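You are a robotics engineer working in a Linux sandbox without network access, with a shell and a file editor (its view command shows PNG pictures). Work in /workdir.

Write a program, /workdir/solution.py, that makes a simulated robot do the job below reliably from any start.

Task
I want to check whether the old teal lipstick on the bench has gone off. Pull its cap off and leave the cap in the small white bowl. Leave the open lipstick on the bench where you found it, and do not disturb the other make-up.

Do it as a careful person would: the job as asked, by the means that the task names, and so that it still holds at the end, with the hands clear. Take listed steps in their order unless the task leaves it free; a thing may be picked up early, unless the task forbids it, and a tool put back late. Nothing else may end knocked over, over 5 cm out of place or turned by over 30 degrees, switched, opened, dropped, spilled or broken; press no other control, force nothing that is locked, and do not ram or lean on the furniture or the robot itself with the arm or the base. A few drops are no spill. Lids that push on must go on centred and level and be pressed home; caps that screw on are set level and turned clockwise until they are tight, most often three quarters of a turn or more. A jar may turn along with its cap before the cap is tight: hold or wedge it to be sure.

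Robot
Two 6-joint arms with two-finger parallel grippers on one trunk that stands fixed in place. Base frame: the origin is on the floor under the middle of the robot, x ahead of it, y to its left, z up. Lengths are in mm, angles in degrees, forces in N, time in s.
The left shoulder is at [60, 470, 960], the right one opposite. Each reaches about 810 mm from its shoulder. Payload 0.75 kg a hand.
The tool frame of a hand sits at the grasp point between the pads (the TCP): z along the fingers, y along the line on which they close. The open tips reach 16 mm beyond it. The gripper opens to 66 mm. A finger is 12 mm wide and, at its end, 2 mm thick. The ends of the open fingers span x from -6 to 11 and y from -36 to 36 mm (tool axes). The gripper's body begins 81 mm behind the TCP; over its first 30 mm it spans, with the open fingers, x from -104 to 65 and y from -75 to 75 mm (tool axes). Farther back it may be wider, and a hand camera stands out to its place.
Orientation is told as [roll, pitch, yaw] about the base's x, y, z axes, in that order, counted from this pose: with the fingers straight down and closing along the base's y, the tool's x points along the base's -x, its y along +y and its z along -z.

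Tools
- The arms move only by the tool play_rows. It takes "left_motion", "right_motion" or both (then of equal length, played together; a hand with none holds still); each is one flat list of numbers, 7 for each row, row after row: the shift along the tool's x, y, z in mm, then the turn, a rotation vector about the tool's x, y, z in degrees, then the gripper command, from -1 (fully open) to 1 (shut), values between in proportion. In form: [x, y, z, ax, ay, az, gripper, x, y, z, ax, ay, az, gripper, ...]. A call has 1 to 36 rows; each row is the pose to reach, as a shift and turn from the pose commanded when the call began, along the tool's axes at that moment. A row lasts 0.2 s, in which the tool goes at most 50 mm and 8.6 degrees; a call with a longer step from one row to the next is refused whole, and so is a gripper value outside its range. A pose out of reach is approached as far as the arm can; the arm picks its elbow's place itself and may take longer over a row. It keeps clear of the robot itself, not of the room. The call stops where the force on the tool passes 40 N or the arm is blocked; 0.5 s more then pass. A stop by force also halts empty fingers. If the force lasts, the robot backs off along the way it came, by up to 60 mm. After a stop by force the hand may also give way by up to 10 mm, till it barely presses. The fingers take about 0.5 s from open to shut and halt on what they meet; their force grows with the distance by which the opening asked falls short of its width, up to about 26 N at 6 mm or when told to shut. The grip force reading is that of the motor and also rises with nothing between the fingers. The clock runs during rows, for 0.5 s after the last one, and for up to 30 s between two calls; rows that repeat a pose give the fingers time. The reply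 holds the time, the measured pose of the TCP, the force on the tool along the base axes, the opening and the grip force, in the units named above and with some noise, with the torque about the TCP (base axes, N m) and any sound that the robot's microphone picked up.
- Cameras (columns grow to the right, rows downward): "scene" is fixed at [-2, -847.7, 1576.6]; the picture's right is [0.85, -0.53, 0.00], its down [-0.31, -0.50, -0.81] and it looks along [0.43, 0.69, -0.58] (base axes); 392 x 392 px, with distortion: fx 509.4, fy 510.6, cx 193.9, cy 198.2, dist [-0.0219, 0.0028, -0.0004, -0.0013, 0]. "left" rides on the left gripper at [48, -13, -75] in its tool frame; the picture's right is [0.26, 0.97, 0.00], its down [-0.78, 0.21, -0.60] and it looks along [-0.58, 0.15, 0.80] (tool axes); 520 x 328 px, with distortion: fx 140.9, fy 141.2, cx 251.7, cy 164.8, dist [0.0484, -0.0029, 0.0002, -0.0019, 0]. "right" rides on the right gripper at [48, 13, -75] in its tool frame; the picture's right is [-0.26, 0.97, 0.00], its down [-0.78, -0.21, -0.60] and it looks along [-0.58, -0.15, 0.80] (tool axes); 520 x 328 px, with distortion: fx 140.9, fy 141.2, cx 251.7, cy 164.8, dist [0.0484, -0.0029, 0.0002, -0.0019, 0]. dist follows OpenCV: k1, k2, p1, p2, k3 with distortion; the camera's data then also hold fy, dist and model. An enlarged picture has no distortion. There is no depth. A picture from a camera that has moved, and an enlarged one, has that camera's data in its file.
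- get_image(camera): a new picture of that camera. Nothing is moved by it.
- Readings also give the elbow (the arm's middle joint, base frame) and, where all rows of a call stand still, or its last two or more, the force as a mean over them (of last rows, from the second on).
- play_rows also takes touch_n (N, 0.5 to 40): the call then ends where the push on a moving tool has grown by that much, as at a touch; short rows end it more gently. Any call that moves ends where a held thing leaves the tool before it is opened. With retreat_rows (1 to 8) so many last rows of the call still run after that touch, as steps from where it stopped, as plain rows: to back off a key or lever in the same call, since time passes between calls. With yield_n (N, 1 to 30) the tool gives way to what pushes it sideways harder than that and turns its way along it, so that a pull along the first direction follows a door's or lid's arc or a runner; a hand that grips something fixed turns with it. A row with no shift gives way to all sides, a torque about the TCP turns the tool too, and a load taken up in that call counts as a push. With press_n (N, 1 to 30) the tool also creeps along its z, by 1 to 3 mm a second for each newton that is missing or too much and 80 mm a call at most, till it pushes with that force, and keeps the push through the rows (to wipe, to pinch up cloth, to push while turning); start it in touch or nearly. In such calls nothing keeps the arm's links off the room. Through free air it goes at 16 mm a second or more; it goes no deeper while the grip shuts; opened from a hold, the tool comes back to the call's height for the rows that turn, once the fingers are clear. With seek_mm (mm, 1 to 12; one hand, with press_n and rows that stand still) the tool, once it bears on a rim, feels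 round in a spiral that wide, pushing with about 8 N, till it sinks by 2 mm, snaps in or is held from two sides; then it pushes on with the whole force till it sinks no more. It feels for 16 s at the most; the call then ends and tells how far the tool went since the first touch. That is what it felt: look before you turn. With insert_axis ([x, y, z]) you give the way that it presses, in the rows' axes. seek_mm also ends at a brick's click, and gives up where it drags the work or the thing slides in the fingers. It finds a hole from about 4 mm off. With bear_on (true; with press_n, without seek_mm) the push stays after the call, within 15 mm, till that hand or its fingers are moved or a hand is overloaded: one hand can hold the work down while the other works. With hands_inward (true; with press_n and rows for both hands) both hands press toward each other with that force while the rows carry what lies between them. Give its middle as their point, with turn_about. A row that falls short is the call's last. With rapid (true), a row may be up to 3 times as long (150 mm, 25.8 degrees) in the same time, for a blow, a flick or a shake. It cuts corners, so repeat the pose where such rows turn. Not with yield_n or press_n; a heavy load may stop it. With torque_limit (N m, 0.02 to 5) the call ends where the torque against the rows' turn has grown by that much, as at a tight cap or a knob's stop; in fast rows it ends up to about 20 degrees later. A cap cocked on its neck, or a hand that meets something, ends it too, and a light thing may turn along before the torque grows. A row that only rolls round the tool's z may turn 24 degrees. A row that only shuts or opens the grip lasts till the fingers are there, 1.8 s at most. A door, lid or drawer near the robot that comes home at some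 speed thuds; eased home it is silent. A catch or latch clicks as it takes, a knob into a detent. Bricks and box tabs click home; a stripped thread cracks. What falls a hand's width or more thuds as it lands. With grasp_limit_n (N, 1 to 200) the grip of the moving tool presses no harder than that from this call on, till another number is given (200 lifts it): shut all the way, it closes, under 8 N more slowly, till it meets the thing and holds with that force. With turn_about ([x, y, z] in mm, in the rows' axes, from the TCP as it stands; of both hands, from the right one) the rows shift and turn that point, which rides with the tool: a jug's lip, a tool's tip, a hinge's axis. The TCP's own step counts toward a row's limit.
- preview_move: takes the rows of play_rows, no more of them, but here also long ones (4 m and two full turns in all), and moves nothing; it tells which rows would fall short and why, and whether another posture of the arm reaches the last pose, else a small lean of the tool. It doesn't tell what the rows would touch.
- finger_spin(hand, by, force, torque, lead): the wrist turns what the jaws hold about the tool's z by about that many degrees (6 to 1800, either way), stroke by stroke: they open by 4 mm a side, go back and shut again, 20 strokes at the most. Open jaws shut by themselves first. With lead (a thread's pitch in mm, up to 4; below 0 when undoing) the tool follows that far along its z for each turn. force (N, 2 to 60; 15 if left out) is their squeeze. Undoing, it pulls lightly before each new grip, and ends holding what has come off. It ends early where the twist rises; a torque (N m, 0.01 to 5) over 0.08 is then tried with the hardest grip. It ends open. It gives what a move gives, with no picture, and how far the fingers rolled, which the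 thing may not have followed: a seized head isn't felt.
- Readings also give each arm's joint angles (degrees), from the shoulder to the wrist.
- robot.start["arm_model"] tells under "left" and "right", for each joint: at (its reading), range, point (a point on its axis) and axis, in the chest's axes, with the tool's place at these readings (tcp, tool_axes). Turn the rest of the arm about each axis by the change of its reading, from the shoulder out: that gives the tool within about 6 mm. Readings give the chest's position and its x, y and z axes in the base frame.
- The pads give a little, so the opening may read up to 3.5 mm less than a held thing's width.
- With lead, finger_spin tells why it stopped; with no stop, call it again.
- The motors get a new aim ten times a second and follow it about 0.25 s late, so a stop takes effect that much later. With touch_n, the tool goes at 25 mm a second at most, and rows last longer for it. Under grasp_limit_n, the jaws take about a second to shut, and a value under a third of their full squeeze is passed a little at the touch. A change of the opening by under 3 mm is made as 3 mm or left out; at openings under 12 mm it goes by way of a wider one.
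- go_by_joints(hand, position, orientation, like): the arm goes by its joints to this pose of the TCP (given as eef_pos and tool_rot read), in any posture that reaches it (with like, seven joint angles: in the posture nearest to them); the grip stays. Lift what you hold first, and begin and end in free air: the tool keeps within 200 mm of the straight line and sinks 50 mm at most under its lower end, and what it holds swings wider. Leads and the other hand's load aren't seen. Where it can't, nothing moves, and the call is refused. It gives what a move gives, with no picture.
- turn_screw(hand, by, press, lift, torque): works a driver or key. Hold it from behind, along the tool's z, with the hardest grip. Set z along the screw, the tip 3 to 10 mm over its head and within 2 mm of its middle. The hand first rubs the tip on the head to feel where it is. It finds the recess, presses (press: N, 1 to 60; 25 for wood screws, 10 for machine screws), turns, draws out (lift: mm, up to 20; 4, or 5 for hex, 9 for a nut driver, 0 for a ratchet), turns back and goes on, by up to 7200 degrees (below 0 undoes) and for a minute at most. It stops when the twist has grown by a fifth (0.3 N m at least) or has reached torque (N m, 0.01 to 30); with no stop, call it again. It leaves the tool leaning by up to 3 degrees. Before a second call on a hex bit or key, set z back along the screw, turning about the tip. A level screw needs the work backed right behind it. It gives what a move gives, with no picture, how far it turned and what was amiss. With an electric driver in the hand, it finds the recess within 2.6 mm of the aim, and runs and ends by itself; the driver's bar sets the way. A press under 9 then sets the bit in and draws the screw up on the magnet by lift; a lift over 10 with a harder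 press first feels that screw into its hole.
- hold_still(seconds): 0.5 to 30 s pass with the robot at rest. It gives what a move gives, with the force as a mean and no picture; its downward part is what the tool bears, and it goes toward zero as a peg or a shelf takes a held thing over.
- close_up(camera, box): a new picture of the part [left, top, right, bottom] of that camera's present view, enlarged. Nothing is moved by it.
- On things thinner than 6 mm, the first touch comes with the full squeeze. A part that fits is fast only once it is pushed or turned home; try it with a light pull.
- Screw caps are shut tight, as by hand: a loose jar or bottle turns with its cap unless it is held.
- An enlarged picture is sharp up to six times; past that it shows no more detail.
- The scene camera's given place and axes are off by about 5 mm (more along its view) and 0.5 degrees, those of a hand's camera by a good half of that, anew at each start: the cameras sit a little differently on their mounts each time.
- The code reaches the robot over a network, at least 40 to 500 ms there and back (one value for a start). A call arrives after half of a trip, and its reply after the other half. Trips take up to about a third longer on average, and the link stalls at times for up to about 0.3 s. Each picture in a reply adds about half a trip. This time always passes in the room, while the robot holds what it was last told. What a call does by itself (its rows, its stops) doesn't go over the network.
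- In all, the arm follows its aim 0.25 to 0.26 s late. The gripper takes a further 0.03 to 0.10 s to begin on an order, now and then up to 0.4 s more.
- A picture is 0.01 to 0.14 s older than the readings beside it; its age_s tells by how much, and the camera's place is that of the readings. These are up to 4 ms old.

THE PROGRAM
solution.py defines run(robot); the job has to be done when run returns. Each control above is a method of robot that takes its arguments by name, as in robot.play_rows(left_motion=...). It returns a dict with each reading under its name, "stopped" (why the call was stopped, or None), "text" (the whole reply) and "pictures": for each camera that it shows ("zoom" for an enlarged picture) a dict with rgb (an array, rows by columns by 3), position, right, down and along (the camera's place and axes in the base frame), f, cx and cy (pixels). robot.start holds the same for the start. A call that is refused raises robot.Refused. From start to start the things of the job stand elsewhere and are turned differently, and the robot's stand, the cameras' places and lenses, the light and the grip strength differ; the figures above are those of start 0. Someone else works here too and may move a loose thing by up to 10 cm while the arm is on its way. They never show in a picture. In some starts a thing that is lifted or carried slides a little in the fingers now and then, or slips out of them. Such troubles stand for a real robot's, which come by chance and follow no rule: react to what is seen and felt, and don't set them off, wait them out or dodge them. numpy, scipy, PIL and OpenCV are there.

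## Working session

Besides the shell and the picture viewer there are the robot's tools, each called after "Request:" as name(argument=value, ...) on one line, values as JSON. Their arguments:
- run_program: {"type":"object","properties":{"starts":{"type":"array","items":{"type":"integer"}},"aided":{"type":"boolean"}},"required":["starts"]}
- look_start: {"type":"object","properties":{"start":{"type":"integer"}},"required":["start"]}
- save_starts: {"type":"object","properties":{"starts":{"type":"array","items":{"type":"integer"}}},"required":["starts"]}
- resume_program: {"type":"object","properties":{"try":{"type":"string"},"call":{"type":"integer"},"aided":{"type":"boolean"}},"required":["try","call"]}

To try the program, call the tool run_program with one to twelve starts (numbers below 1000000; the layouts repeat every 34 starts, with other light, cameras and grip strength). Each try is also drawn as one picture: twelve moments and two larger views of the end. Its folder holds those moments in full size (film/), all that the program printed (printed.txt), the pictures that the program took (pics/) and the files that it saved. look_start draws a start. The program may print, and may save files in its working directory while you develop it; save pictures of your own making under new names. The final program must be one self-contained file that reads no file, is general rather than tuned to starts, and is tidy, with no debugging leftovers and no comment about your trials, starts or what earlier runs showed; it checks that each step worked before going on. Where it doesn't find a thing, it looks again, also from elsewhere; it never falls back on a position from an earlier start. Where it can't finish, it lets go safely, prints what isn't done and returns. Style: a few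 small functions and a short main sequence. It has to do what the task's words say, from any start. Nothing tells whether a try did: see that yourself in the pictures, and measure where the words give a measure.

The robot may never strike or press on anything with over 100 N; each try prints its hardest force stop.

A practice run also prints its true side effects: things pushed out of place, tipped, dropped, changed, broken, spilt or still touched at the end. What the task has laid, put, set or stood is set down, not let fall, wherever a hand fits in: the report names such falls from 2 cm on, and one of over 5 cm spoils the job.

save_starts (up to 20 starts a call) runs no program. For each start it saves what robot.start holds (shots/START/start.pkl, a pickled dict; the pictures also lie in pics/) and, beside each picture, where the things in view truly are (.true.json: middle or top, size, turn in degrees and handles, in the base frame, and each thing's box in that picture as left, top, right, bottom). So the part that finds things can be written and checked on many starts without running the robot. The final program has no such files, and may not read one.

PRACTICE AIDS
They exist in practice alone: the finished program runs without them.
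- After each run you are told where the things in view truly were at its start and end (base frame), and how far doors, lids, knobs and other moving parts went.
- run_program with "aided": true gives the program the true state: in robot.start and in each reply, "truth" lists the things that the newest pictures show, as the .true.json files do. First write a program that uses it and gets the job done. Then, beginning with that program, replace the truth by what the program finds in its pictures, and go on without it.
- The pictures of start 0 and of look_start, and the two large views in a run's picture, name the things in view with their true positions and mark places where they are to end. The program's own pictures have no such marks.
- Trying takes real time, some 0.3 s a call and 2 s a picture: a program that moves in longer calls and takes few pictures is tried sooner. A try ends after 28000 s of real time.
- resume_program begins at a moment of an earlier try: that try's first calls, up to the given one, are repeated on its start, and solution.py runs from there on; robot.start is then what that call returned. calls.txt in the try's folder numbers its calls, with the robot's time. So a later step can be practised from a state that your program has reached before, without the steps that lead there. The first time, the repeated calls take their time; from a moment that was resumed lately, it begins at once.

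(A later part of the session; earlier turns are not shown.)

View /workdir/view/scenes0.png

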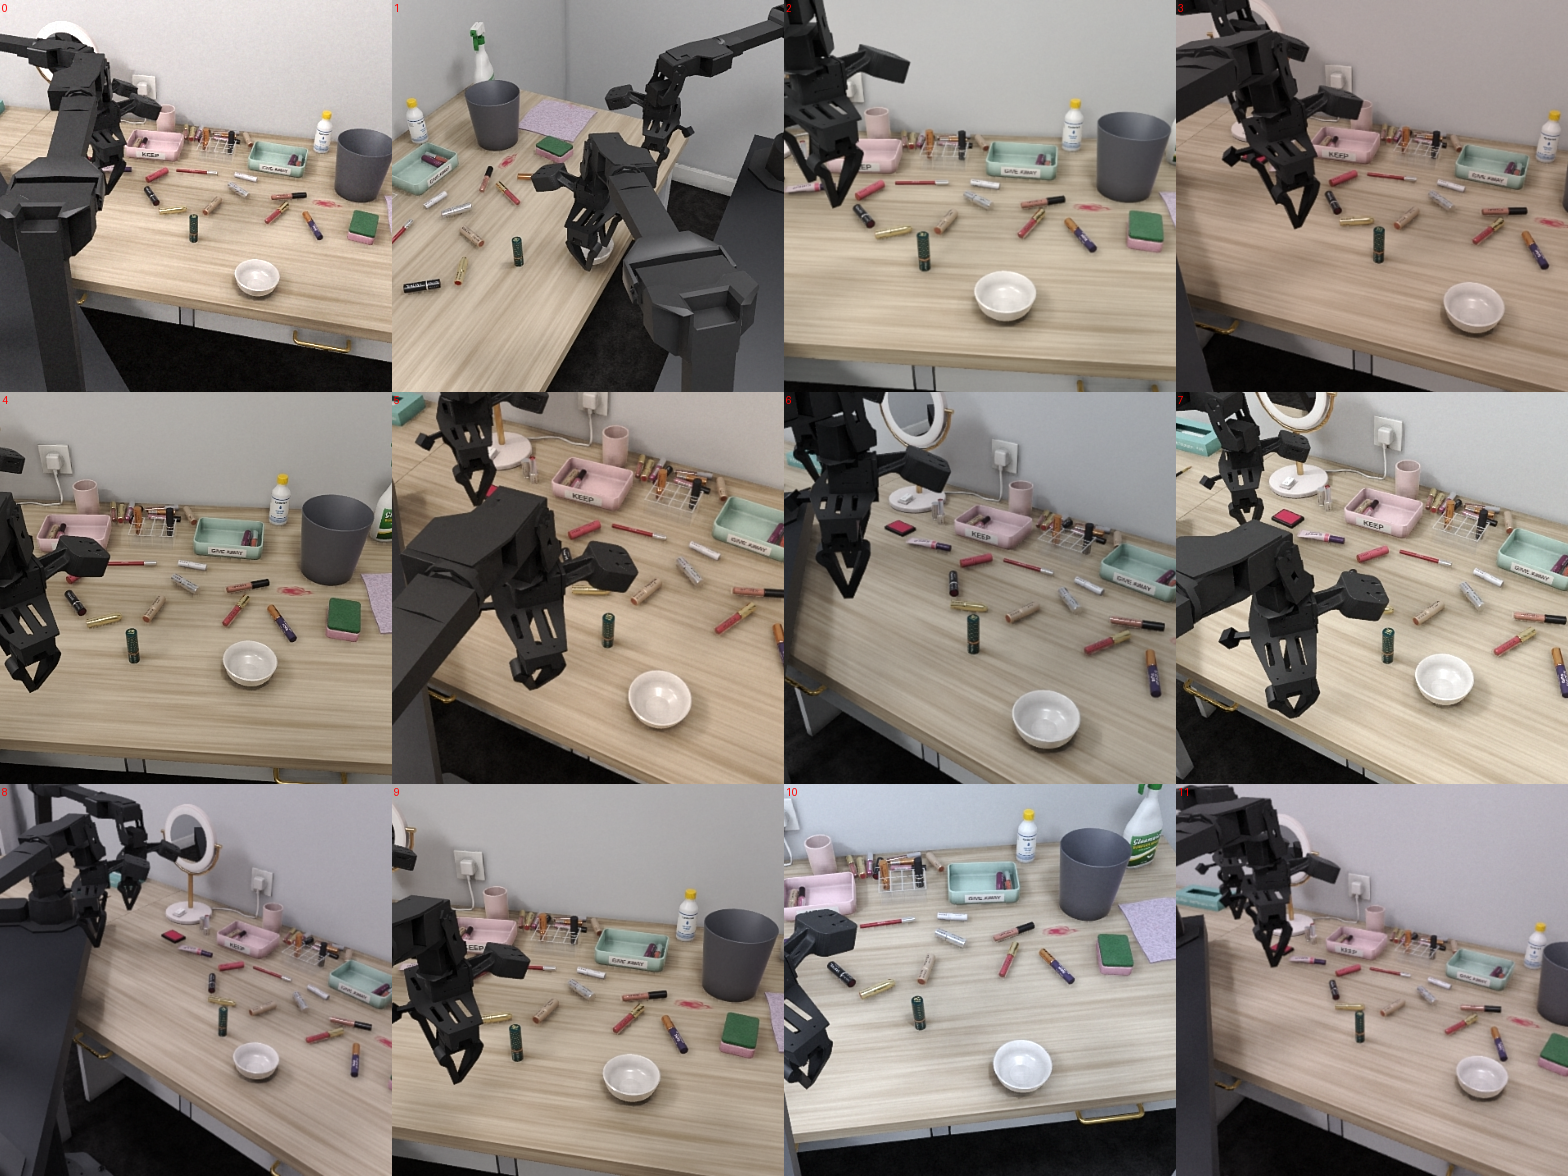

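View /workdir/view/scenes1.png

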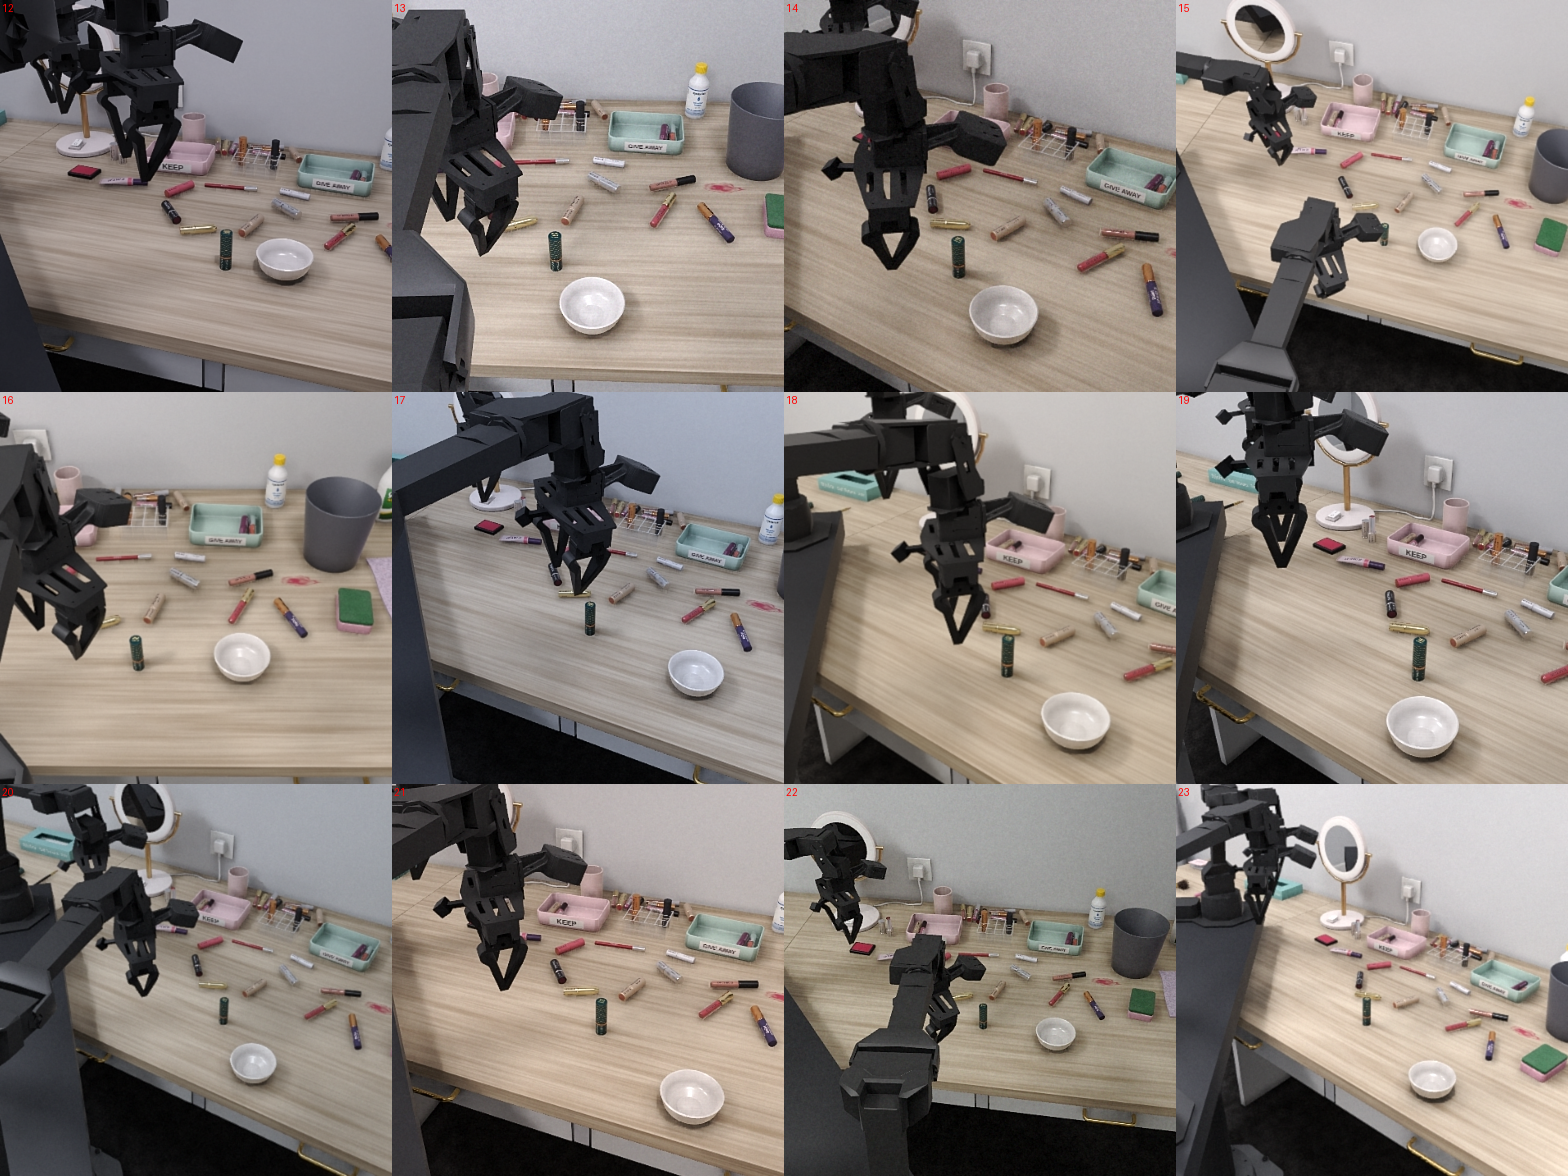

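View /workdir/view/scenes2.png

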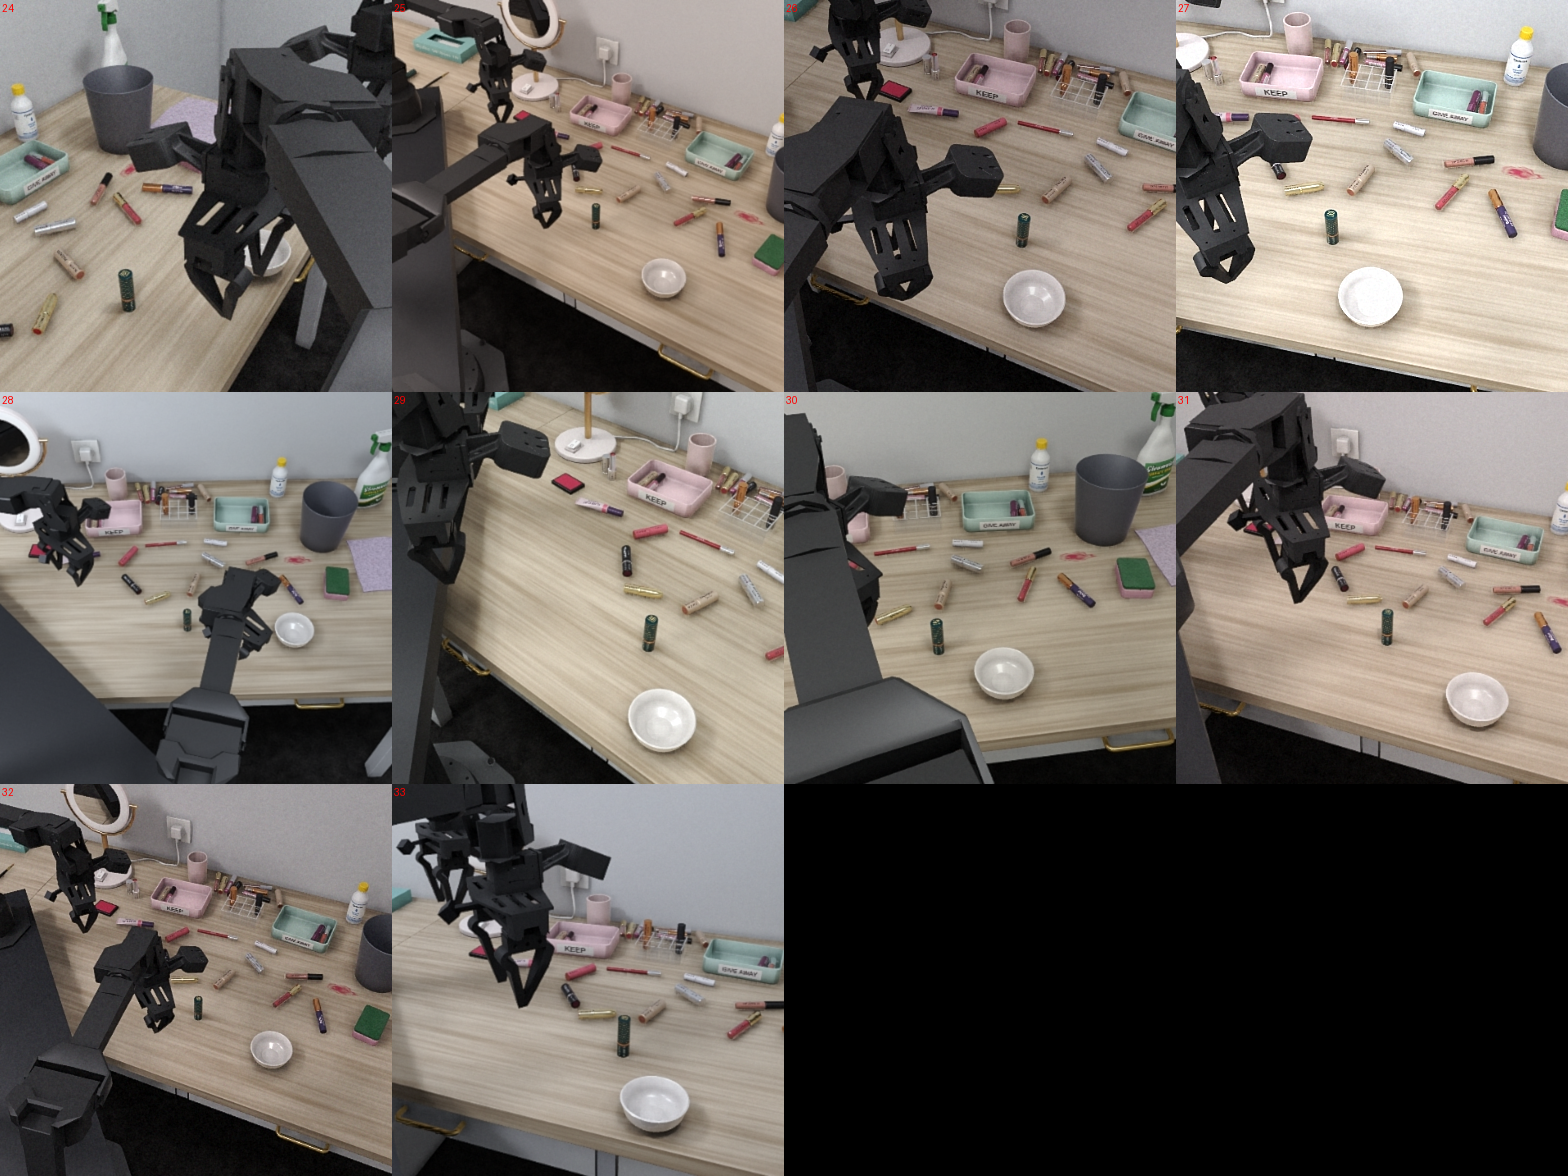

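```bash
cd /workdir; cat > tools/base.py <<'E'
import numpy as np, cv2, pickle
from scipy.spatial.transform import Rotation as Rot
R0=np.diag([-1.,1.,-1.])
def rot_of(rpy): return Rot.from_euler('xyz',rpy,degrees=True).as_matrix()@R0
def rpy_of(R): return Rot.from_matrix(R@R0).as_euler('xyz',degrees=True)
def pose(r,h): return np.array(r[h+'_eef_pos'],float), rot_of(r[h+'_tool_rot'])
def slanted(az,slope):
    return rot_of([0,-(90-slope),az])
def project(c,P):
    d=np.atleast_2d(P)-c['position']
    z=d@c['along']; x=d@c['right']/z; y=d@c['down']/z
    k=c.get('dist')
    if k is not None:
        r2=x*x+y*y; g=1+k[0]*r2+k[1]*r2**2+k[4]*r2**3
        x,y=x*g+2*k[2]*x*y+k[3]*(r2+2*x*x), y*g+k[2]*(r2+2*y*y)+2*k[3]*x*y
    return np.c_[c['cx']+c['f']*x,c['cy']+c.get('fy',c['f'])*y]
def rows_to(p0,Ra,p1,Rb,g,step=25,turn=6):
    d=Ra.T@(p1-p0); w=Rot.from_matrix(Ra.T@Rb).as_rotvec(degrees=True)
    n=int(max(1,np.ceil(np.linalg.norm(d)/step),np.ceil(np.linalg.norm(w)/turn)))
    n=min(n,36)
    return [float(v) for i in range(1,n+1) for v in (*(d*i/n),*(w*i/n),g)]
def brief(r,h):
    return f"t={r['time']} {h} p={r[h+'_eef_pos']} r={r[h+'_tool_rot']} F={r[h+'_ft_force']} w={r[h+'_gripper_width']} gf={r[h+'_gripper_force']} stop={r['stopped']}"
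def box_at(c,P,half):
    u=project(c,P)[0]; return [float(u[0]-half),float(u[1]-half),float(u[0]+half),float(u[1]+half)]
E
cat tools/base.py > solution.py; cat >> solution.py <<'E'
import time
def run(robot):
    r=robot.start
    print([a for a in dir(robot) if not a.startswith('_')])
    T={t['name']:t for t in r['truth'] if t.get('tilt')==0}
    print(r['truth'][:3])
    L=np.array(T['lipstick']['centre']); 
    sc=r['pictures']['scene']
    z=robot.close_up(camera='scene',box=box_at(sc,L+[0,0,20],30)); print(z['text']); print({k:(v if k!='rgb' else v.shape) for k,v in z['pictures']['zoom'].items()}); print(z.keys())
    z=robot.close_up(camera='scene',box=box_at(sc,T['small bowl']['centre'],45))
    z=robot.get_image(camera='left'); print(z['text'])
    pl,Rl=pose(r,'left'); pr,Rr=pose(r,'right')
    a=rows_to(pl,Rl,L+[-25,60,70],slanted(-68,45),-1)
    print(robot.preview_move(left_motion=a)['text'])
    r=robot.play_rows(left_motion=a); print(r['text']); print(r.keys(), r['pictures'].keys())
    print('wanted',L+[-25,60,70],rpy_of(slanted(-68,45)))
    a=rows_to(pr,Rr,L+[-35,-90,110],slanted(68,40),-1)
    print(robot.preview_move(right_motion=a)['text'])
    r=robot.play_rows(right_motion=a); print(r['text']); print(r.keys(), r['pictures'].keys())
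    print('wanted',L+[-35,-90,110],rpy_of(slanted(68,40)))
    z=robot.close_up(camera='scene',box=box_at(sc,L+[-20,0,100],110))
    z=robot.close_up(camera='left',box=[150,60,350,260]);print(z['text']); print({k:(v if k!='rgb' else v.shape) for k,v in z['pictures']['zoom'].items()})
    z=robot.close_up(camera='right',box=[150,60,350,260])
    print(z['truth'])
E
```

```text
(no output)
```

Request:
run_program(starts=[2], aided=true)

```text
start 2: the program ran to its end; ended at 9 s after 10 calls; force stops 0; side effects: none; picture: runs/004_start2/film.png
truly, at the start (base frame, mm): lipstick middle [530.0, -7.0, 749.0], turned -45.0 degrees; small bowl middle [569.0, -181.0, 756.0], turned 179.0 degrees; lipstick cap middle [530.0, -7.0, 787.0], turned -45.0 degrees; lipstick middle [523.0, 129.0, 744.0], turned -111.0 degrees; lipstick middle [523.0, 184.0, 745.0], turned -7.0 degrees; lipstick cap middle [527.0, 221.0, 745.0], turned -7.0 degrees; lipstick cap middle [558.0, 115.0, 744.0], turned -111.0 degrees
truly, at the end (base frame, mm): lipstick middle [530.0, -7.0, 749.0], turned -45.0 degrees; small bowl middle [569.0, -181.0, 756.0], turned 179.0 degrees; lipstick cap middle [530.0, -7.0, 787.0], turned -45.0 degrees; lipstick middle [523.0, 129.0, 744.0], turned -111.0 degrees; lipstick cap middle [558.0, 115.0, 744.0], turned -111.0 degrees; lipstick middle [624.0, 69.0, 745.0], turned -64.0 degrees; lipstick middle [523.0, 184.0, 745.0], turned -7.0 degrees; lipstick cap middle [658.0, 86.0, 745.0], turned -64.0 degrees; lipstick cap middle [527.0, 221.0, 745.0], turned -7.0 degrees; lipstick middle [568.0, 289.0, 745.0], turned -78.0 degrees; lipstick cap middle [751.0, 85.0, 745.0], turned -173.0 degrees; lipstick middle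 [747.0, 122.0, 745.0], turned -173.0 degrees; lipstick cap middle [605.0, 296.0, 745.0], turned -78.0 degrees; lip gloss middle [757.0, -45.0, 743.0], turned -72.0 degrees; lip liner middle [700.0, 254.0, 740.0], turned -131.0 degrees; left bench drawer middle [334.0, 217.0, 631.0], slid to 0.0 (shut 0.0, open 320.0)
truly, parts that move: left bench drawer slides from 0 (shut) to 320 (open) mm: 0 at the start, 0 to 0 on the way, 0 at the end
': array([ 0.8277,  0.5302, -0.1834]), 'down': array([ 0.238 , -0.0358,  0.9706]), 'along': array([ 0.5081, -0.847 , -0.1558]), 'f': 236.4, 'cx': 262.0, 'cy': 171.2, 'age_s': 0.048, 'rgb': (327, 520, 3)}
[{'name': 'lipstick', 'centre': [530.0, -7.0, 749.0], 'size': [22.0, 22.0, 28.0], 'yaw': -45.0, 'tilt': 0, 'foot_top_z': [735.0, 763.0]}, {'name': 'small bowl', 'centre': [569.0, -181.0, 756.0], 'size': [100.0, 98.0, 41.0], 'yaw': 179.0, 'tilt': 0, 'foot_top_z': [735.0, 776.0]}, {'name': 'lipstick cap', 'centre': [530.0, -7.0, 787.0], 'size': [22.0, 22.0, 46.0], 'yaw': -45.0, 'tilt': 0, 'foot_top_z': [764.0, 810.0]}, {'name': 'lipstick', 'centre': [523.0, 129.0, 744.0], 'size': [18.0, 18.0, 28.0], 'yaw': -111.0, 'tilt': 90, 'foot_top_z': [735.0, 753.0]}, {'name': 'lipstick cap', 'centre': [558.0, 115.0, 744.0], 'size': [18.0, 18.0, 46.0], 'yaw': -111.0, 'tilt': 90, 'foot_top_z': [735.0, 753.0]}, {'name': 'lipstick', 'centre': [624.0, 69.0, 745.0], 'size': [20.0, 20.0, 28.0], 'yaw': -64.0, 'tilt': 90, 'foot_top_z': [735.0, 755.0]}, {'name': 'lipstick', 'centre': [523.0, 184.0, 745.0], 'size': [20.0, 20.0, 28.0], 'yaw': -7.0, 'tilt': 90, 'foot_top_z': [735.0, 755.0]}, {'name': 'lipstick cap', 'centre': [658.0, 86.0, 745.0], 'size': [20.0, 20.0, 46.0], 'yaw': -64.0, 'tilt': 90, 'foot_top_z': [735.0, 755.0]}, {'name': 'lipstick cap',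 'centre': [527.0, 221.0, 745.0], 'size': [20.0, 20.0, 46.0], 'yaw': -7.0, 'tilt': 90, 'foot_top_z': [735.0, 755.0]}, {'name': 'lipstick', 'centre': [568.0, 289.0, 745.0], 'size': [20.0, 20.0, 28.0], 'yaw': -78.0, 'tilt': 90, 'foot_top_z': [735.0, 755.0]}, {'name': 'lipstick cap', 'centre': [751.0, 85.0, 745.0], 'size': [20.0, 20.0, 46.0], 'yaw': -173.0, 'tilt': 90, 'foot_top_z': [735.0, 755.0]}, {'name': 'lipstick', 'centre': [747.0, 122.0, 745.0], 'size': [20.0, 20.0, 28.0], 'yaw': -173.0, 'tilt': 90, 'foot_top_z': [735.0, 755.0]}, {'name': 'lipstick cap', 'centre': [605.0, 296.0, 745.0], 'size': [20.0, 20.0, 46.0], 'yaw': -78.0, 'tilt': 90, 'foot_top_z': [735.0, 755.0]}, {'name': 'lip gloss', 'centre': [757.0, -45.0, 743.0], 'size': [17.0, 17.0, 71.0], 'yaw': -72.0, 'tilt': 90, 'foot_top_z': [735.0, 752.0]}, {'name': 'lip liner', 'centre': [700.0, 254.0, 740.0], 'size': [9.0, 9.0, 116.0], 'yaw': -131.0, 'tilt': 89, 'foot_top_z': [735.0, 746.0]}, {'name': 'left bench drawer', 'centre': [334.0, 217.0, 631.0], 'handles': [[186.0, 69.0, 645.0]], 'moves': 'slides', 'axis': [-0.71, -0.71, 0.0], 'now': 0.0, 'shut_open': [0.0, 320.0]}]
```

```bash
cd /workdir; ls -R runs/004_start2; cut -c1-900 runs/004_start2/printed.txt; cat runs/004_start2/calls.txt | cut -c1-200
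```

```text
runs/004_start2:
calls.txt
film
film.png
pics
printed.txt
solution.py

runs/004_start2/film:
00_0s.png
01_0s.png
02_0s.png
03_8s.png
04_8s.png
05_8s.png
06_8s.png
07_8s.png
08_8s.png
09_9s.png
10_9s.png
11_9s.png

runs/004_start2/pics:
000_left.json
000_left.png
000_right.json
000_right.png
000_scene.json
000_scene.png
001_zoom.json
001_zoom.png
002_zoom.json
002_zoom.png
003_left.json
003_left.png
009_zoom.json
009_zoom.png
010_zoom.json
010_zoom.png
011_zoom.json
011_zoom.png
['Refused', 'start']
[{'name': 'lipstick', 'centre': [530.0, -7.0, 749.0], 'size': [22.0, 22.0, 28.0], 'yaw': -45.0, 'tilt': 0, 'foot_top_z': [735.0, 763.0]}, {'name': 'small bowl', 'centre': [569.0, -181.0, 756.0], 'size': [100.0, 98.0, 41.0], 'yaw': 179.0, 'tilt': 0, 'foot_top_z': [735.0, 776.0]}, {'name': 'lipstick cap', 'centre': [530.0, -7.0, 787.0], 'size': [22.0, 22.0, 46.0], 'yaw': -45.0, 'tilt': 0, 'foot_top_z': [764.0, 810.0]}]
6.53 times; it has an f, cx and cy of its own
{'position': array([ 133.6, -626.4, 1327.8]), 'right': array([ 0.7613, -0.6484,  0.    ]), 'down': array([-0.3356, -0.394 , -0.8556]), 'along': array([ 0.5548,  0.6514, -0.5176]), 'f': 3324.1, 'cx': 559.5, 'cy': -172.2, 'age_s': 0.026, 'rgb': (392, 392, 3)}
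dict_keys(['stopped', 'text', '6.53 times; it has an f, cx and cy of its own', 'truth', 'pictures'])
taken
every row is in reach
time: 4.4
left_eef_pos: [502.7, 51.8, 821.7]
left_tool_rot: [-0.3, -45.1, -67.7]
left_ft_force: [-13.2, 8.3, 4.3]
left_torque: [0.1, -0.25, 0.18]
left_gripper_width: 66.0
left_gripper_force: 0.0
left_joint angles: [36.4, 41.9, 0.0, 85.2, 61.5, 25.0, -82.4]
left_elbow: [256.9, 325.0, 1144.2]
right_eef_pos: [324.5, -142.2, 1048.1]
right_tool_rot: [-0.4, 0.4, 0.1]
right_ft_force: [-2.3, -3.7, -1.5]
right_torque: [0.23, -0.16, 0.03]
right_gripper_width: 66.0
right_gripper_force: 0.0
right_joint angles: [51.1, 12.5, 0.0, 76.0, 0.1, 92.1, 50.9]
right_elbow: [136.9, -374.0, 1239.9]
left joints allow a turn about the tool's z of: [90.0, -260.0]
chest position: [0.0, 0.0, 959.8]
chest axes: [[1.0, 0.0, 0.0], [0.0, 1.0, 0.0], [0.0, 0.0, 1.0]]
dict_keys(['stopped', 'text', 'time', 'left_eef_pos', 'left_tool_rot', 'left_ft_force', 'left_torque', 'left_gripper_width', 'left_gripper_force', 'left_joint angles', 'left_elbow', 'right_eef_pos', 'right_tool_rot', 'right_ft_force', 'right_torque', 'right_gripper_width', 'right_gripper_force', 'right_joint angles', 'right_elbow', "left joints allow a turn about the tool's z of", 'chest position', 'chest axes', 'truth', 'pictures']) dict_keys([])
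wanted [505.  53. 819.] [  0. -45. -68.]
every row is in reach
time: 8.0
left_eef_pos: [503.8, 51.7, 821.7]
left_tool_rot: [-0.2, -45.2, -67.8]
left_ft_force: [-11.4, 7.5, 4.6]
left_torque: [0.04, -0.17, 0.18]
left_gripper_width: 66.0
left_gripper_force: 0.0
left_joint angles: [36.3, 42.0, 0.0, 85.0, 61.6, 25.1, -82.6]
left_elbow: [257.8, 325.1, 1142.9]
right_eef_pos: [491.5, -97.0, 862.0]
right_tool_rot: [0.2, -49.8, 68.1]
right_ft_force: [-14.2, -7.8, 3.9]
right_torque: [-0.24, -0.22, -0.2]
right_gripper_width: 66.0
right_gripper_force: 0.2
right_joint angles: [31.7, 32.1, 0.0, 97.6, 76.8, 27.9, -100.7]
right_elbow: [239.0, -360.1, 1182.9]
right joints allow a turn about the tool's z of: [270.0, -70.0]
chest position: [0.0, 0.0, 959.8]
chest axes: [[1.0, 0.0, 0.0], [0.0, 1.0, 0.0], [0.0, 0.0, 1.0]]
dict_keys(['stopped', 'text', 'time', 'left_eef_pos', 'left_tool_rot', 'left_ft_force', 'left_torque', 'left_gripper_width', 'left_gripper_force', 'left_joint angles', 'left_elbow', 'right_eef_pos', 'right_tool_rot', 'right_ft_force', 'right_torque', 'right_gripper_width', 'right_gripper_force', 'right_joint angles', 'right_elbow', "right joints allow a turn about the tool's z of", 'chest position', 'chest axes', 'truth', 'pictures']) dict_keys([])
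wanted [495. -97. 859.] [-6.36110936e-15 -5.00000000e+01  6.80000000e+01]
1.68 times; it has an f, cx and cy of its own
{'position': array([459.6, 126.7, 838.5]), 'right': array([ 0.8277,  0.5302, -0.1834]), 'down': array([ 0.238 , -0.0358,  0.9706]), 'along': array([ 0.5081, -0.847 , -0.1558]), 'f': 236.4, 'cx': 262.0, 'cy': 171.2, 'age_s': 0.048, 'rgb': (327, 520, 3)}
[{'name': 'lipstick', 'centre': [530.0, -7.0, 749.0], 'size': [22.0, 22.0, 28.0], 'yaw': -45.0, 'tilt': 0, 'foot_top_z': [735.0, 763.0]}, {'name': 'small bowl', 'centre': [569.0, -181.0, 756.0], 'size': [100.0, 98.0, 41.0], 'yaw': 179.0, 'tilt': 0, 'foot_top_z': [735.0, 776.0]}, {'name': 'lipstick cap', 'centre': [530.0, -7.0, 787.0], 'size': [22.0, 22.0, 46.0], 'yaw': -45.0, 'tilt': 0, 'foot_top_z': [764.0, 810.0]}, {'name': 'lipstick', 'centre': [523.0, 129.0, 744.0], 'size': [18.0, 18.0, 28.0], 'yaw': -111.0, 'tilt': 90, 'foot_top_z': [735.0, 753.0]}, {'name': 'lipstick cap', 'centre': [558.0, 115.0, 744.0], 'size': [18.0, 18.0, 46.0], 'yaw': -111.0, 'tilt': 90, 'foot_top_z': [735.0, 753.0]}, {'name': 'lipstick', 'centre': [624.0, 69.0, 745.0], 'size': [20.0, 20.0, 28.0], 'yaw': -64.0, 'tilt': 90, 'foot_top_z': [735.0, 755.0]}, {'name': 'lipstick', 'centre': [523.0, 184.0, 745.0], 'si
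1 0.1 s close_up
2 0.3 s close_up
3 0.5 s get_image
4 0.7 s preview_move
5 4.4 s play_rows
6 4.5 s preview_move
7 8.0 s play_rows
8 8.1 s close_up
9 8.3 s close_up
10 8.5 s close_up
```

View /workdir/runs/004_start2/film.png

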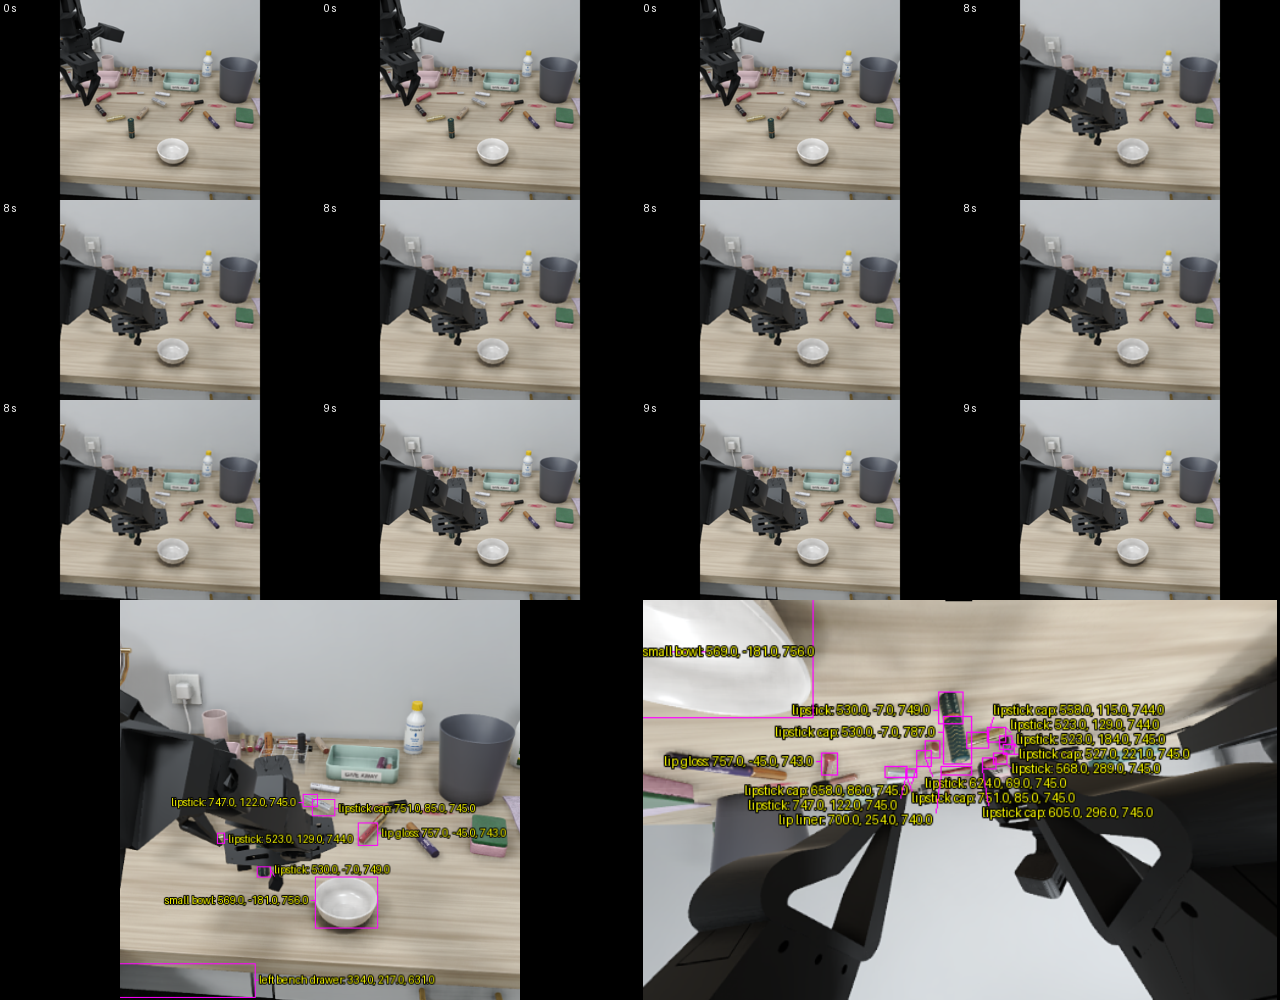

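```bash
cd /workdir; cat > tools/mont.py <<'E'
import sys
from PIL import Image, ImageDraw
out=sys.argv[1]; cols=int(sys.argv[2]); sc=float(sys.argv[3]); fs=sys.argv[4:]
ims=[Image.open(f).convert('RGB') for f in fs]
ims=[i.resize((int(i.width*sc),int(i.height*sc)),Image.LANCZOS) for i in ims]
W=max(i.width for i in ims);H=max(i.height for i in ims)
M=Image.new('RGB',(W*cols,H*((len(ims)+cols-1)//cols)))
for k,(i,f) in enumerate(zip(ims,fs)):
    ImageDraw.Draw(i).text((2,2),'/'.join(f.split('/')[-3:]).replace('pics/',''),fill=(255,0,0)); M.paste(i,((k%cols)*W,(k//cols)*H))
M.save(out)
E
p=runs/004_start2/pics; python3 tools/mont.py view/a.png 2 1.5 $p/001_zoom.png $p/009_zoom.png $p/010_zoom.png $p/011_zoom.png; cat $p/010_zoom.json
```

```text
{"position": [459.6, 126.7, 838.5], "right": [0.8277, 0.5302, -0.1834], "down": [0.238, -0.0358, 0.9706], "along": [0.5081, -0.847, -0.1558], "f": 236.4, "cx": 262.0, "cy": 171.2, "age_s": 0.048}
```

View /workdir/view/a.png

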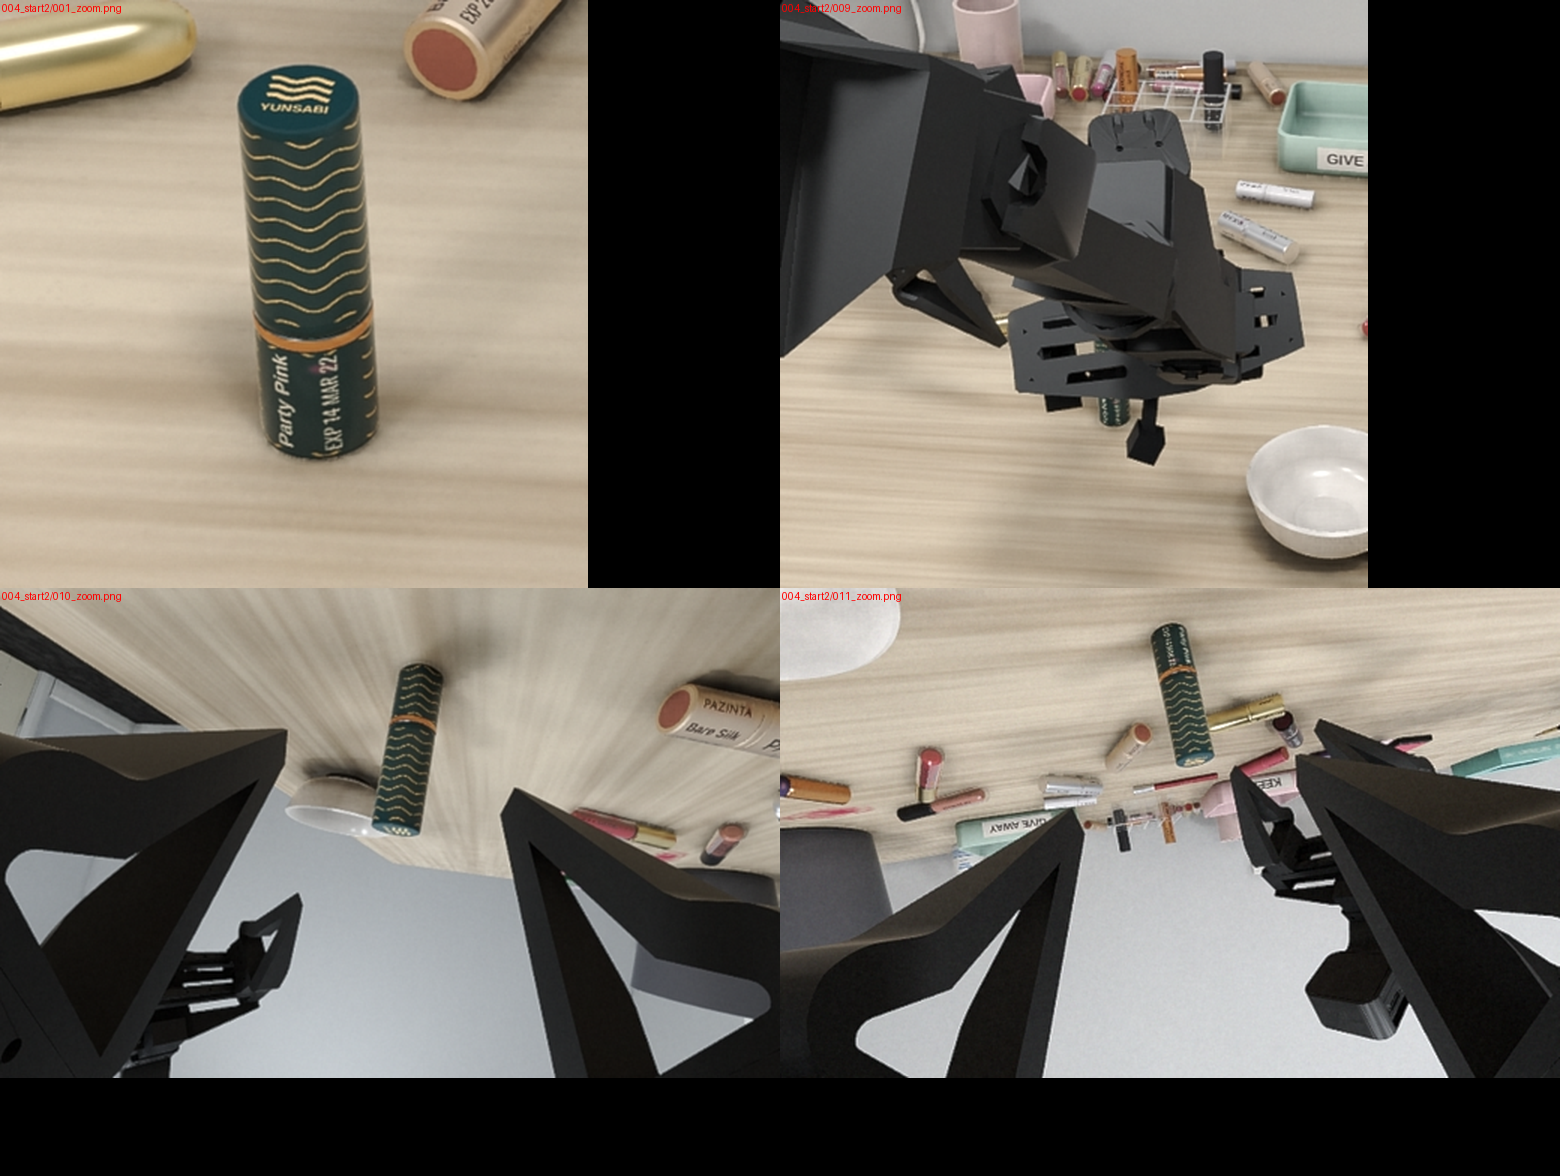

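```bash
cd /workdir; cat tools/base.py > solution.py; cat >> solution.py <<'E'
def rows_n(p0,Ra,p1,Rb,g,n):
    d=Ra.T@(p1-p0); w=Rot.from_matrix(Ra.T@Rb).as_rotvec(degrees=True)
    return [float(v) for i in range(1,n+1) for v in (*(d*i/n),*(w*i/n),g)]
def run(robot):
    r=robot.start
    L=np.array([530,-7,735.+100])
    pl,Rl=pose(r,'left'); pr,Rr=pose(r,'right')
    r=robot.play_rows(left_motion=rows_n(pl,Rl,L+[-30,70,70],slanted(-68,45),0.3,14),right_motion=rows_n(pr,Rr,L+[-40,-100,130],slanted(68,40),0.3,14))
    pl,Rl=pose(r,'left'); pr,Rr=pose(r,'right')
    for azl,sl,azr,sr in [(-68,45,68,40),(-45,45,45,40),(-55,45,55,40),(-68,45,68,30),(-68,45,68,50),(-68,45,68,70),(-68,55,68,40),(-68,38,68,40),(-80,45,80,40),(-55,45,55,20),(-45,45,45,10),(-60,40,60,35),(-60,40,60,55),(-45,40,60,75),(-45,40,0,90)]:
        A=slanted(azl,sl);B=slanted(azr,sr)
        t=robot.preview_move(left_motion=rows_n(pl,Rl,L+[0,0,15]-7*A[:,2],A,0.3,12),right_motion=rows_n(pr,Rr,L+[0,0,58]-4*B[:,2],B,0.3,12))['text']
        print(azl,sl,azr,sr,t)
    A=slanted(-68,45);B=slanted(68,45)
    print(robot.preview_move(left_motion=rows_n(pl,Rl,L+[0,-20,15],A,0.3,12),right_motion=rows_n(pr,Rr,L+[0,20,15],B,0.3,12))['text'])
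E
```

```text
(no output)
```

Request:
run_program(starts=[2], aided=true)

```text
start 2: the program ran to its end; ended at 6 s after 17 calls; force stops 0; side effects: none; picture: runs/005_start2/film.png
truly, at the start (base frame, mm): lipstick middle [530.0, -7.0, 749.0], turned -45.0 degrees; small bowl middle [569.0, -181.0, 756.0], turned 179.0 degrees; lipstick cap middle [530.0, -7.0, 787.0], turned -45.0 degrees; lipstick middle [523.0, 129.0, 744.0], turned -111.0 degrees; lipstick middle [523.0, 184.0, 745.0], turned -7.0 degrees; lipstick cap middle [527.0, 221.0, 745.0], turned -7.0 degrees; lipstick cap middle [558.0, 115.0, 744.0], turned -111.0 degrees
truly, at the end (base frame, mm): lipstick middle [530.0, -7.0, 749.0], turned -45.0 degrees; small bowl middle [569.0, -181.0, 756.0], turned 179.0 degrees; lipstick cap middle [530.0, -7.0, 787.0], turned -45.0 degrees; lipstick middle [523.0, 129.0, 744.0], turned -111.0 degrees; lipstick cap middle [558.0, 115.0, 744.0], turned -111.0 degrees; lipstick middle [523.0, 184.0, 745.0], turned -7.0 degrees; lipstick middle [624.0, 69.0, 745.0], turned -64.0 degrees; lipstick cap middle [658.0, 86.0, 745.0], turned -64.0 degrees; lipstick cap middle [527.0, 221.0, 745.0], turned -7.0 degrees; lipstick middle [568.0, 289.0, 745.0], turned -78.0 degrees; lipstick cap middle [751.0, 85.0, 745.0], turned -173.0 degrees; lipstick middle [747.0, 122.0, 745.0], turned -173.0 degrees; lipstick cap middle [605.0, 296.0, 745.0], turned -78.0 degrees; lip gloss middle [757.0, -45.0, 743.0], turned -72.0 degrees; lip liner middle [700.0, 254.0, 740.0], turned -131.0 degrees; lip liner cap middle [740.0, 220.0, 741.0], turned -131.0 degrees
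-68 45 68 40 every row is in reach
-45 45 45 40 every row is in reach
-55 45 55 40 every row is in reach
-68 45 68 30 every row is in reach
-68 45 68 50 every row is in reach
-68 45 68 70 right hand would fall short: row 12 (row 12: the arm is stretched; short by 6.0 mm and 1.0 degrees; no clear posture reaches the last pose from here; it does with the tool turned by [28.0, -11.0, 0.0] degrees about the base axes)
-68 55 68 40 every row is in reach
-68 38 68 40 every row is in reach
-80 45 80 40 every row is in reach
-55 45 55 20 every row is in reach
-45 45 45 10 every row is in reach
-60 40 60 35 every row is in reach
-60 40 60 55 every row is in reach
-45 40 60 75 right hand would fall short: row 11, 12 (row 11: the arm is stretched; short by 4.0 mm and 1.0 degrees; no clear posture reaches the last pose from here; it does with the tool turned by [26.0, -15.0, 0.0] degrees about the base axes)
-45 40 0 90 right hand would fall short: row 10, 11, 12 (row 10: the arm is stretched; short by 14.0 mm and 8.0 degrees; no clear posture reaches the last pose from here)
every row is in reach
```

```bash
cd /workdir; cat $(ls -d runs/* | tail -1)/printed.txt
```

```text
-68 45 68 40 every row is in reach
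-45 45 45 40 every row is in reach
-55 45 55 40 every row is in reach
-68 45 68 30 every row is in reach
-68 45 68 50 every row is in reach
-68 45 68 70 right hand would fall short: row 12 (row 12: the arm is stretched; short by 6.0 mm and 1.0 degrees; no clear posture reaches the last pose from here; it does with the tool turned by [28.0, -11.0, 0.0] degrees about the base axes)
-68 55 68 40 every row is in reach
-68 38 68 40 every row is in reach
-80 45 80 40 every row is in reach
-55 45 55 20 every row is in reach
-45 45 45 10 every row is in reach
-60 40 60 35 every row is in reach
-60 40 60 55 every row is in reach
-45 40 60 75 right hand would fall short: row 11, 12 (row 11: the arm is stretched; short by 4.0 mm and 1.0 degrees; no clear posture reaches the last pose from here; it does with the tool turned by [26.0, -15.0, 0.0] degrees about the base axes)
-45 40 0 90 right hand would fall short: row 10, 11, 12 (row 10: the arm is stretched; short by 14.0 mm and 8.0 degrees; no clear posture reaches the last pose from here)
every row is in reach
```

```bash
cd /workdir; cat >> tools/base.py <<'E'
def rows_n(p0,Ra,p1,Rb,g,n):
    d=Ra.T@(p1-p0); w=Rot.from_matrix(Ra.T@Rb).as_rotvec(degrees=True)
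    return [float(v) for i in range(1,n+1) for v in (*(d*i/n),*(w*i/n),g)]
E
cat tools/base.py > solution.py; cat >> solution.py <<'E'
def run(robot):
    r=robot.start; sc=r['pictures']['scene']
    pl,Rl=pose(r,'left'); pr,Rr=pose(r,'right')
    r=robot.play_rows(right_motion=rows_to(pr,Rr,np.array([450,-620,1050.]),Rr,-1,35))
    C=np.array([440,-10,930.]); v=C-sc['position']; v/=np.linalg.norm(v)
    z=np.cross(v,[0,0,1.]); z/=np.linalg.norm(z)
    out=[]
    for name,(x,y),g in [('side',(np.cross(v,z),v),0.3),('front',(-v,np.cross(z,-v)),0.3),('front',(-v,np.cross(z,-v)),-1)]:
        R=np.c_[x,y,z]; print(name,R,np.linalg.det(R))
        for k in range(2):
            pl,Rl=pose(r,'left')
            r=robot.play_rows(left_motion=rows_to(pl,Rl,C+90*z,R,g,30,7)); print(brief(r,'left'))
        pic=robot.close_up(camera='scene',box=box_at(sc,C,105))['pictures']['zoom']
        out.append((pose(r,'left'),pic))
    pickle.dump(out,open('hand.pkl','wb'))
E
```

```text
(no output)
```

Request:
run_program(starts=[2], aided=true)

```text
start 2: the program crashed; ended at 8 s after 4 calls; force stops 0; side effects: none; picture: runs/006_start2/film.png
truly, at the start (base frame, mm): lipstick middle [530.0, -7.0, 749.0], turned -45.0 degrees; small bowl middle [569.0, -181.0, 756.0], turned 179.0 degrees; lipstick cap middle [530.0, -7.0, 787.0], turned -45.0 degrees; lipstick middle [523.0, 129.0, 744.0], turned -111.0 degrees; lipstick middle [523.0, 184.0, 745.0], turned -7.0 degrees; lipstick cap middle [527.0, 221.0, 745.0], turned -7.0 degrees; lipstick cap middle [558.0, 115.0, 744.0], turned -111.0 degrees
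truly, at the end (base frame, mm): lipstick middle [530.0, -7.0, 749.0], turned -45.0 degrees; small bowl middle [569.0, -181.0, 756.0], turned 179.0 degrees; lipstick cap middle [530.0, -7.0, 787.0], turned -45.0 degrees; lipstick middle [624.0, 69.0, 745.0], turned -64.0 degrees; lipstick cap middle [558.0, 115.0, 744.0], turned -111.0 degrees; lipstick middle [523.0, 129.0, 744.0], turned -111.0 degrees; lipstick cap middle [658.0, 86.0, 745.0], turned -64.0 degrees; lip gloss middle [757.0, -45.0, 743.0], turned -72.0 degrees; lipstick middle [523.0, 184.0, 745.0], turned -7.0 degrees; lipstick cap middle [751.0, 85.0, 745.0], turned -173.0 degrees; lipstick cap middle [527.0, 221.0, 745.0], turned -7.0 degrees; lip gloss cap middle [779.0, -38.0, 743.0], turned -72.0 degrees; lipstick middle [747.0, 122.0, 745.0], turned -173.0 degrees; liquid lipstick cap middle [823.0, -124.0, 743.0], turned -21.0 degrees; lip gloss middle [837.0, 10.0, 743.0], turned -115.0 degrees; lipstick middle [568.0, 289.0, 745.0], turned -78.0 degrees
side [[-0.22271941  0.38539363  0.89547072]
 [-0.44805564  0.77531539 -0.44512042]
 [-0.86581881 -0.50035766  0.        ]] 1.0000000000000002
t=6.9 left p=[517.8, -49.8, 930.7] r=[-88.2, -59.6, 61.8] F=[-10.2, 14.8, 5.3] w=22.8 gf=0.0 stop=None
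t=7.7 left p=[521.7, -51.0, 929.9] r=[-91.0, -60.1, 64.6] F=[-10.0, 13.9, 6.6] w=22.8 gf=0.1 stop=None
Traceback (most recent call last):
  File "solution.py", line 41, in run
    pic=robot.close_up(camera='scene',box=box_at(sc,C,105))['pictures']['zoom']
        ~~~~~~~~~~~~~~^^^^^^^^^^^^^^^^^^^^^^^^^^^^^^^^^^^^^
Refused: -20.12361939371877 is not a number from 0 to 392
```

```bash
cd /workdir; python3 - <<'E'
for f in ('tools/base.py','solution.py'):
    s=open(f).read()
    s=s.replace("u=project(c,P)[0]; return","u=np.clip(project(c,P)[0],half,np.array(c['rgb'].shape[1::-1])-half); return")
    s=s.replace("C=np.array([440,-10,930.])","C=np.array([460,-60,900.])")
    open(f,'w').write(s)
E
```

```text
(no output)
```

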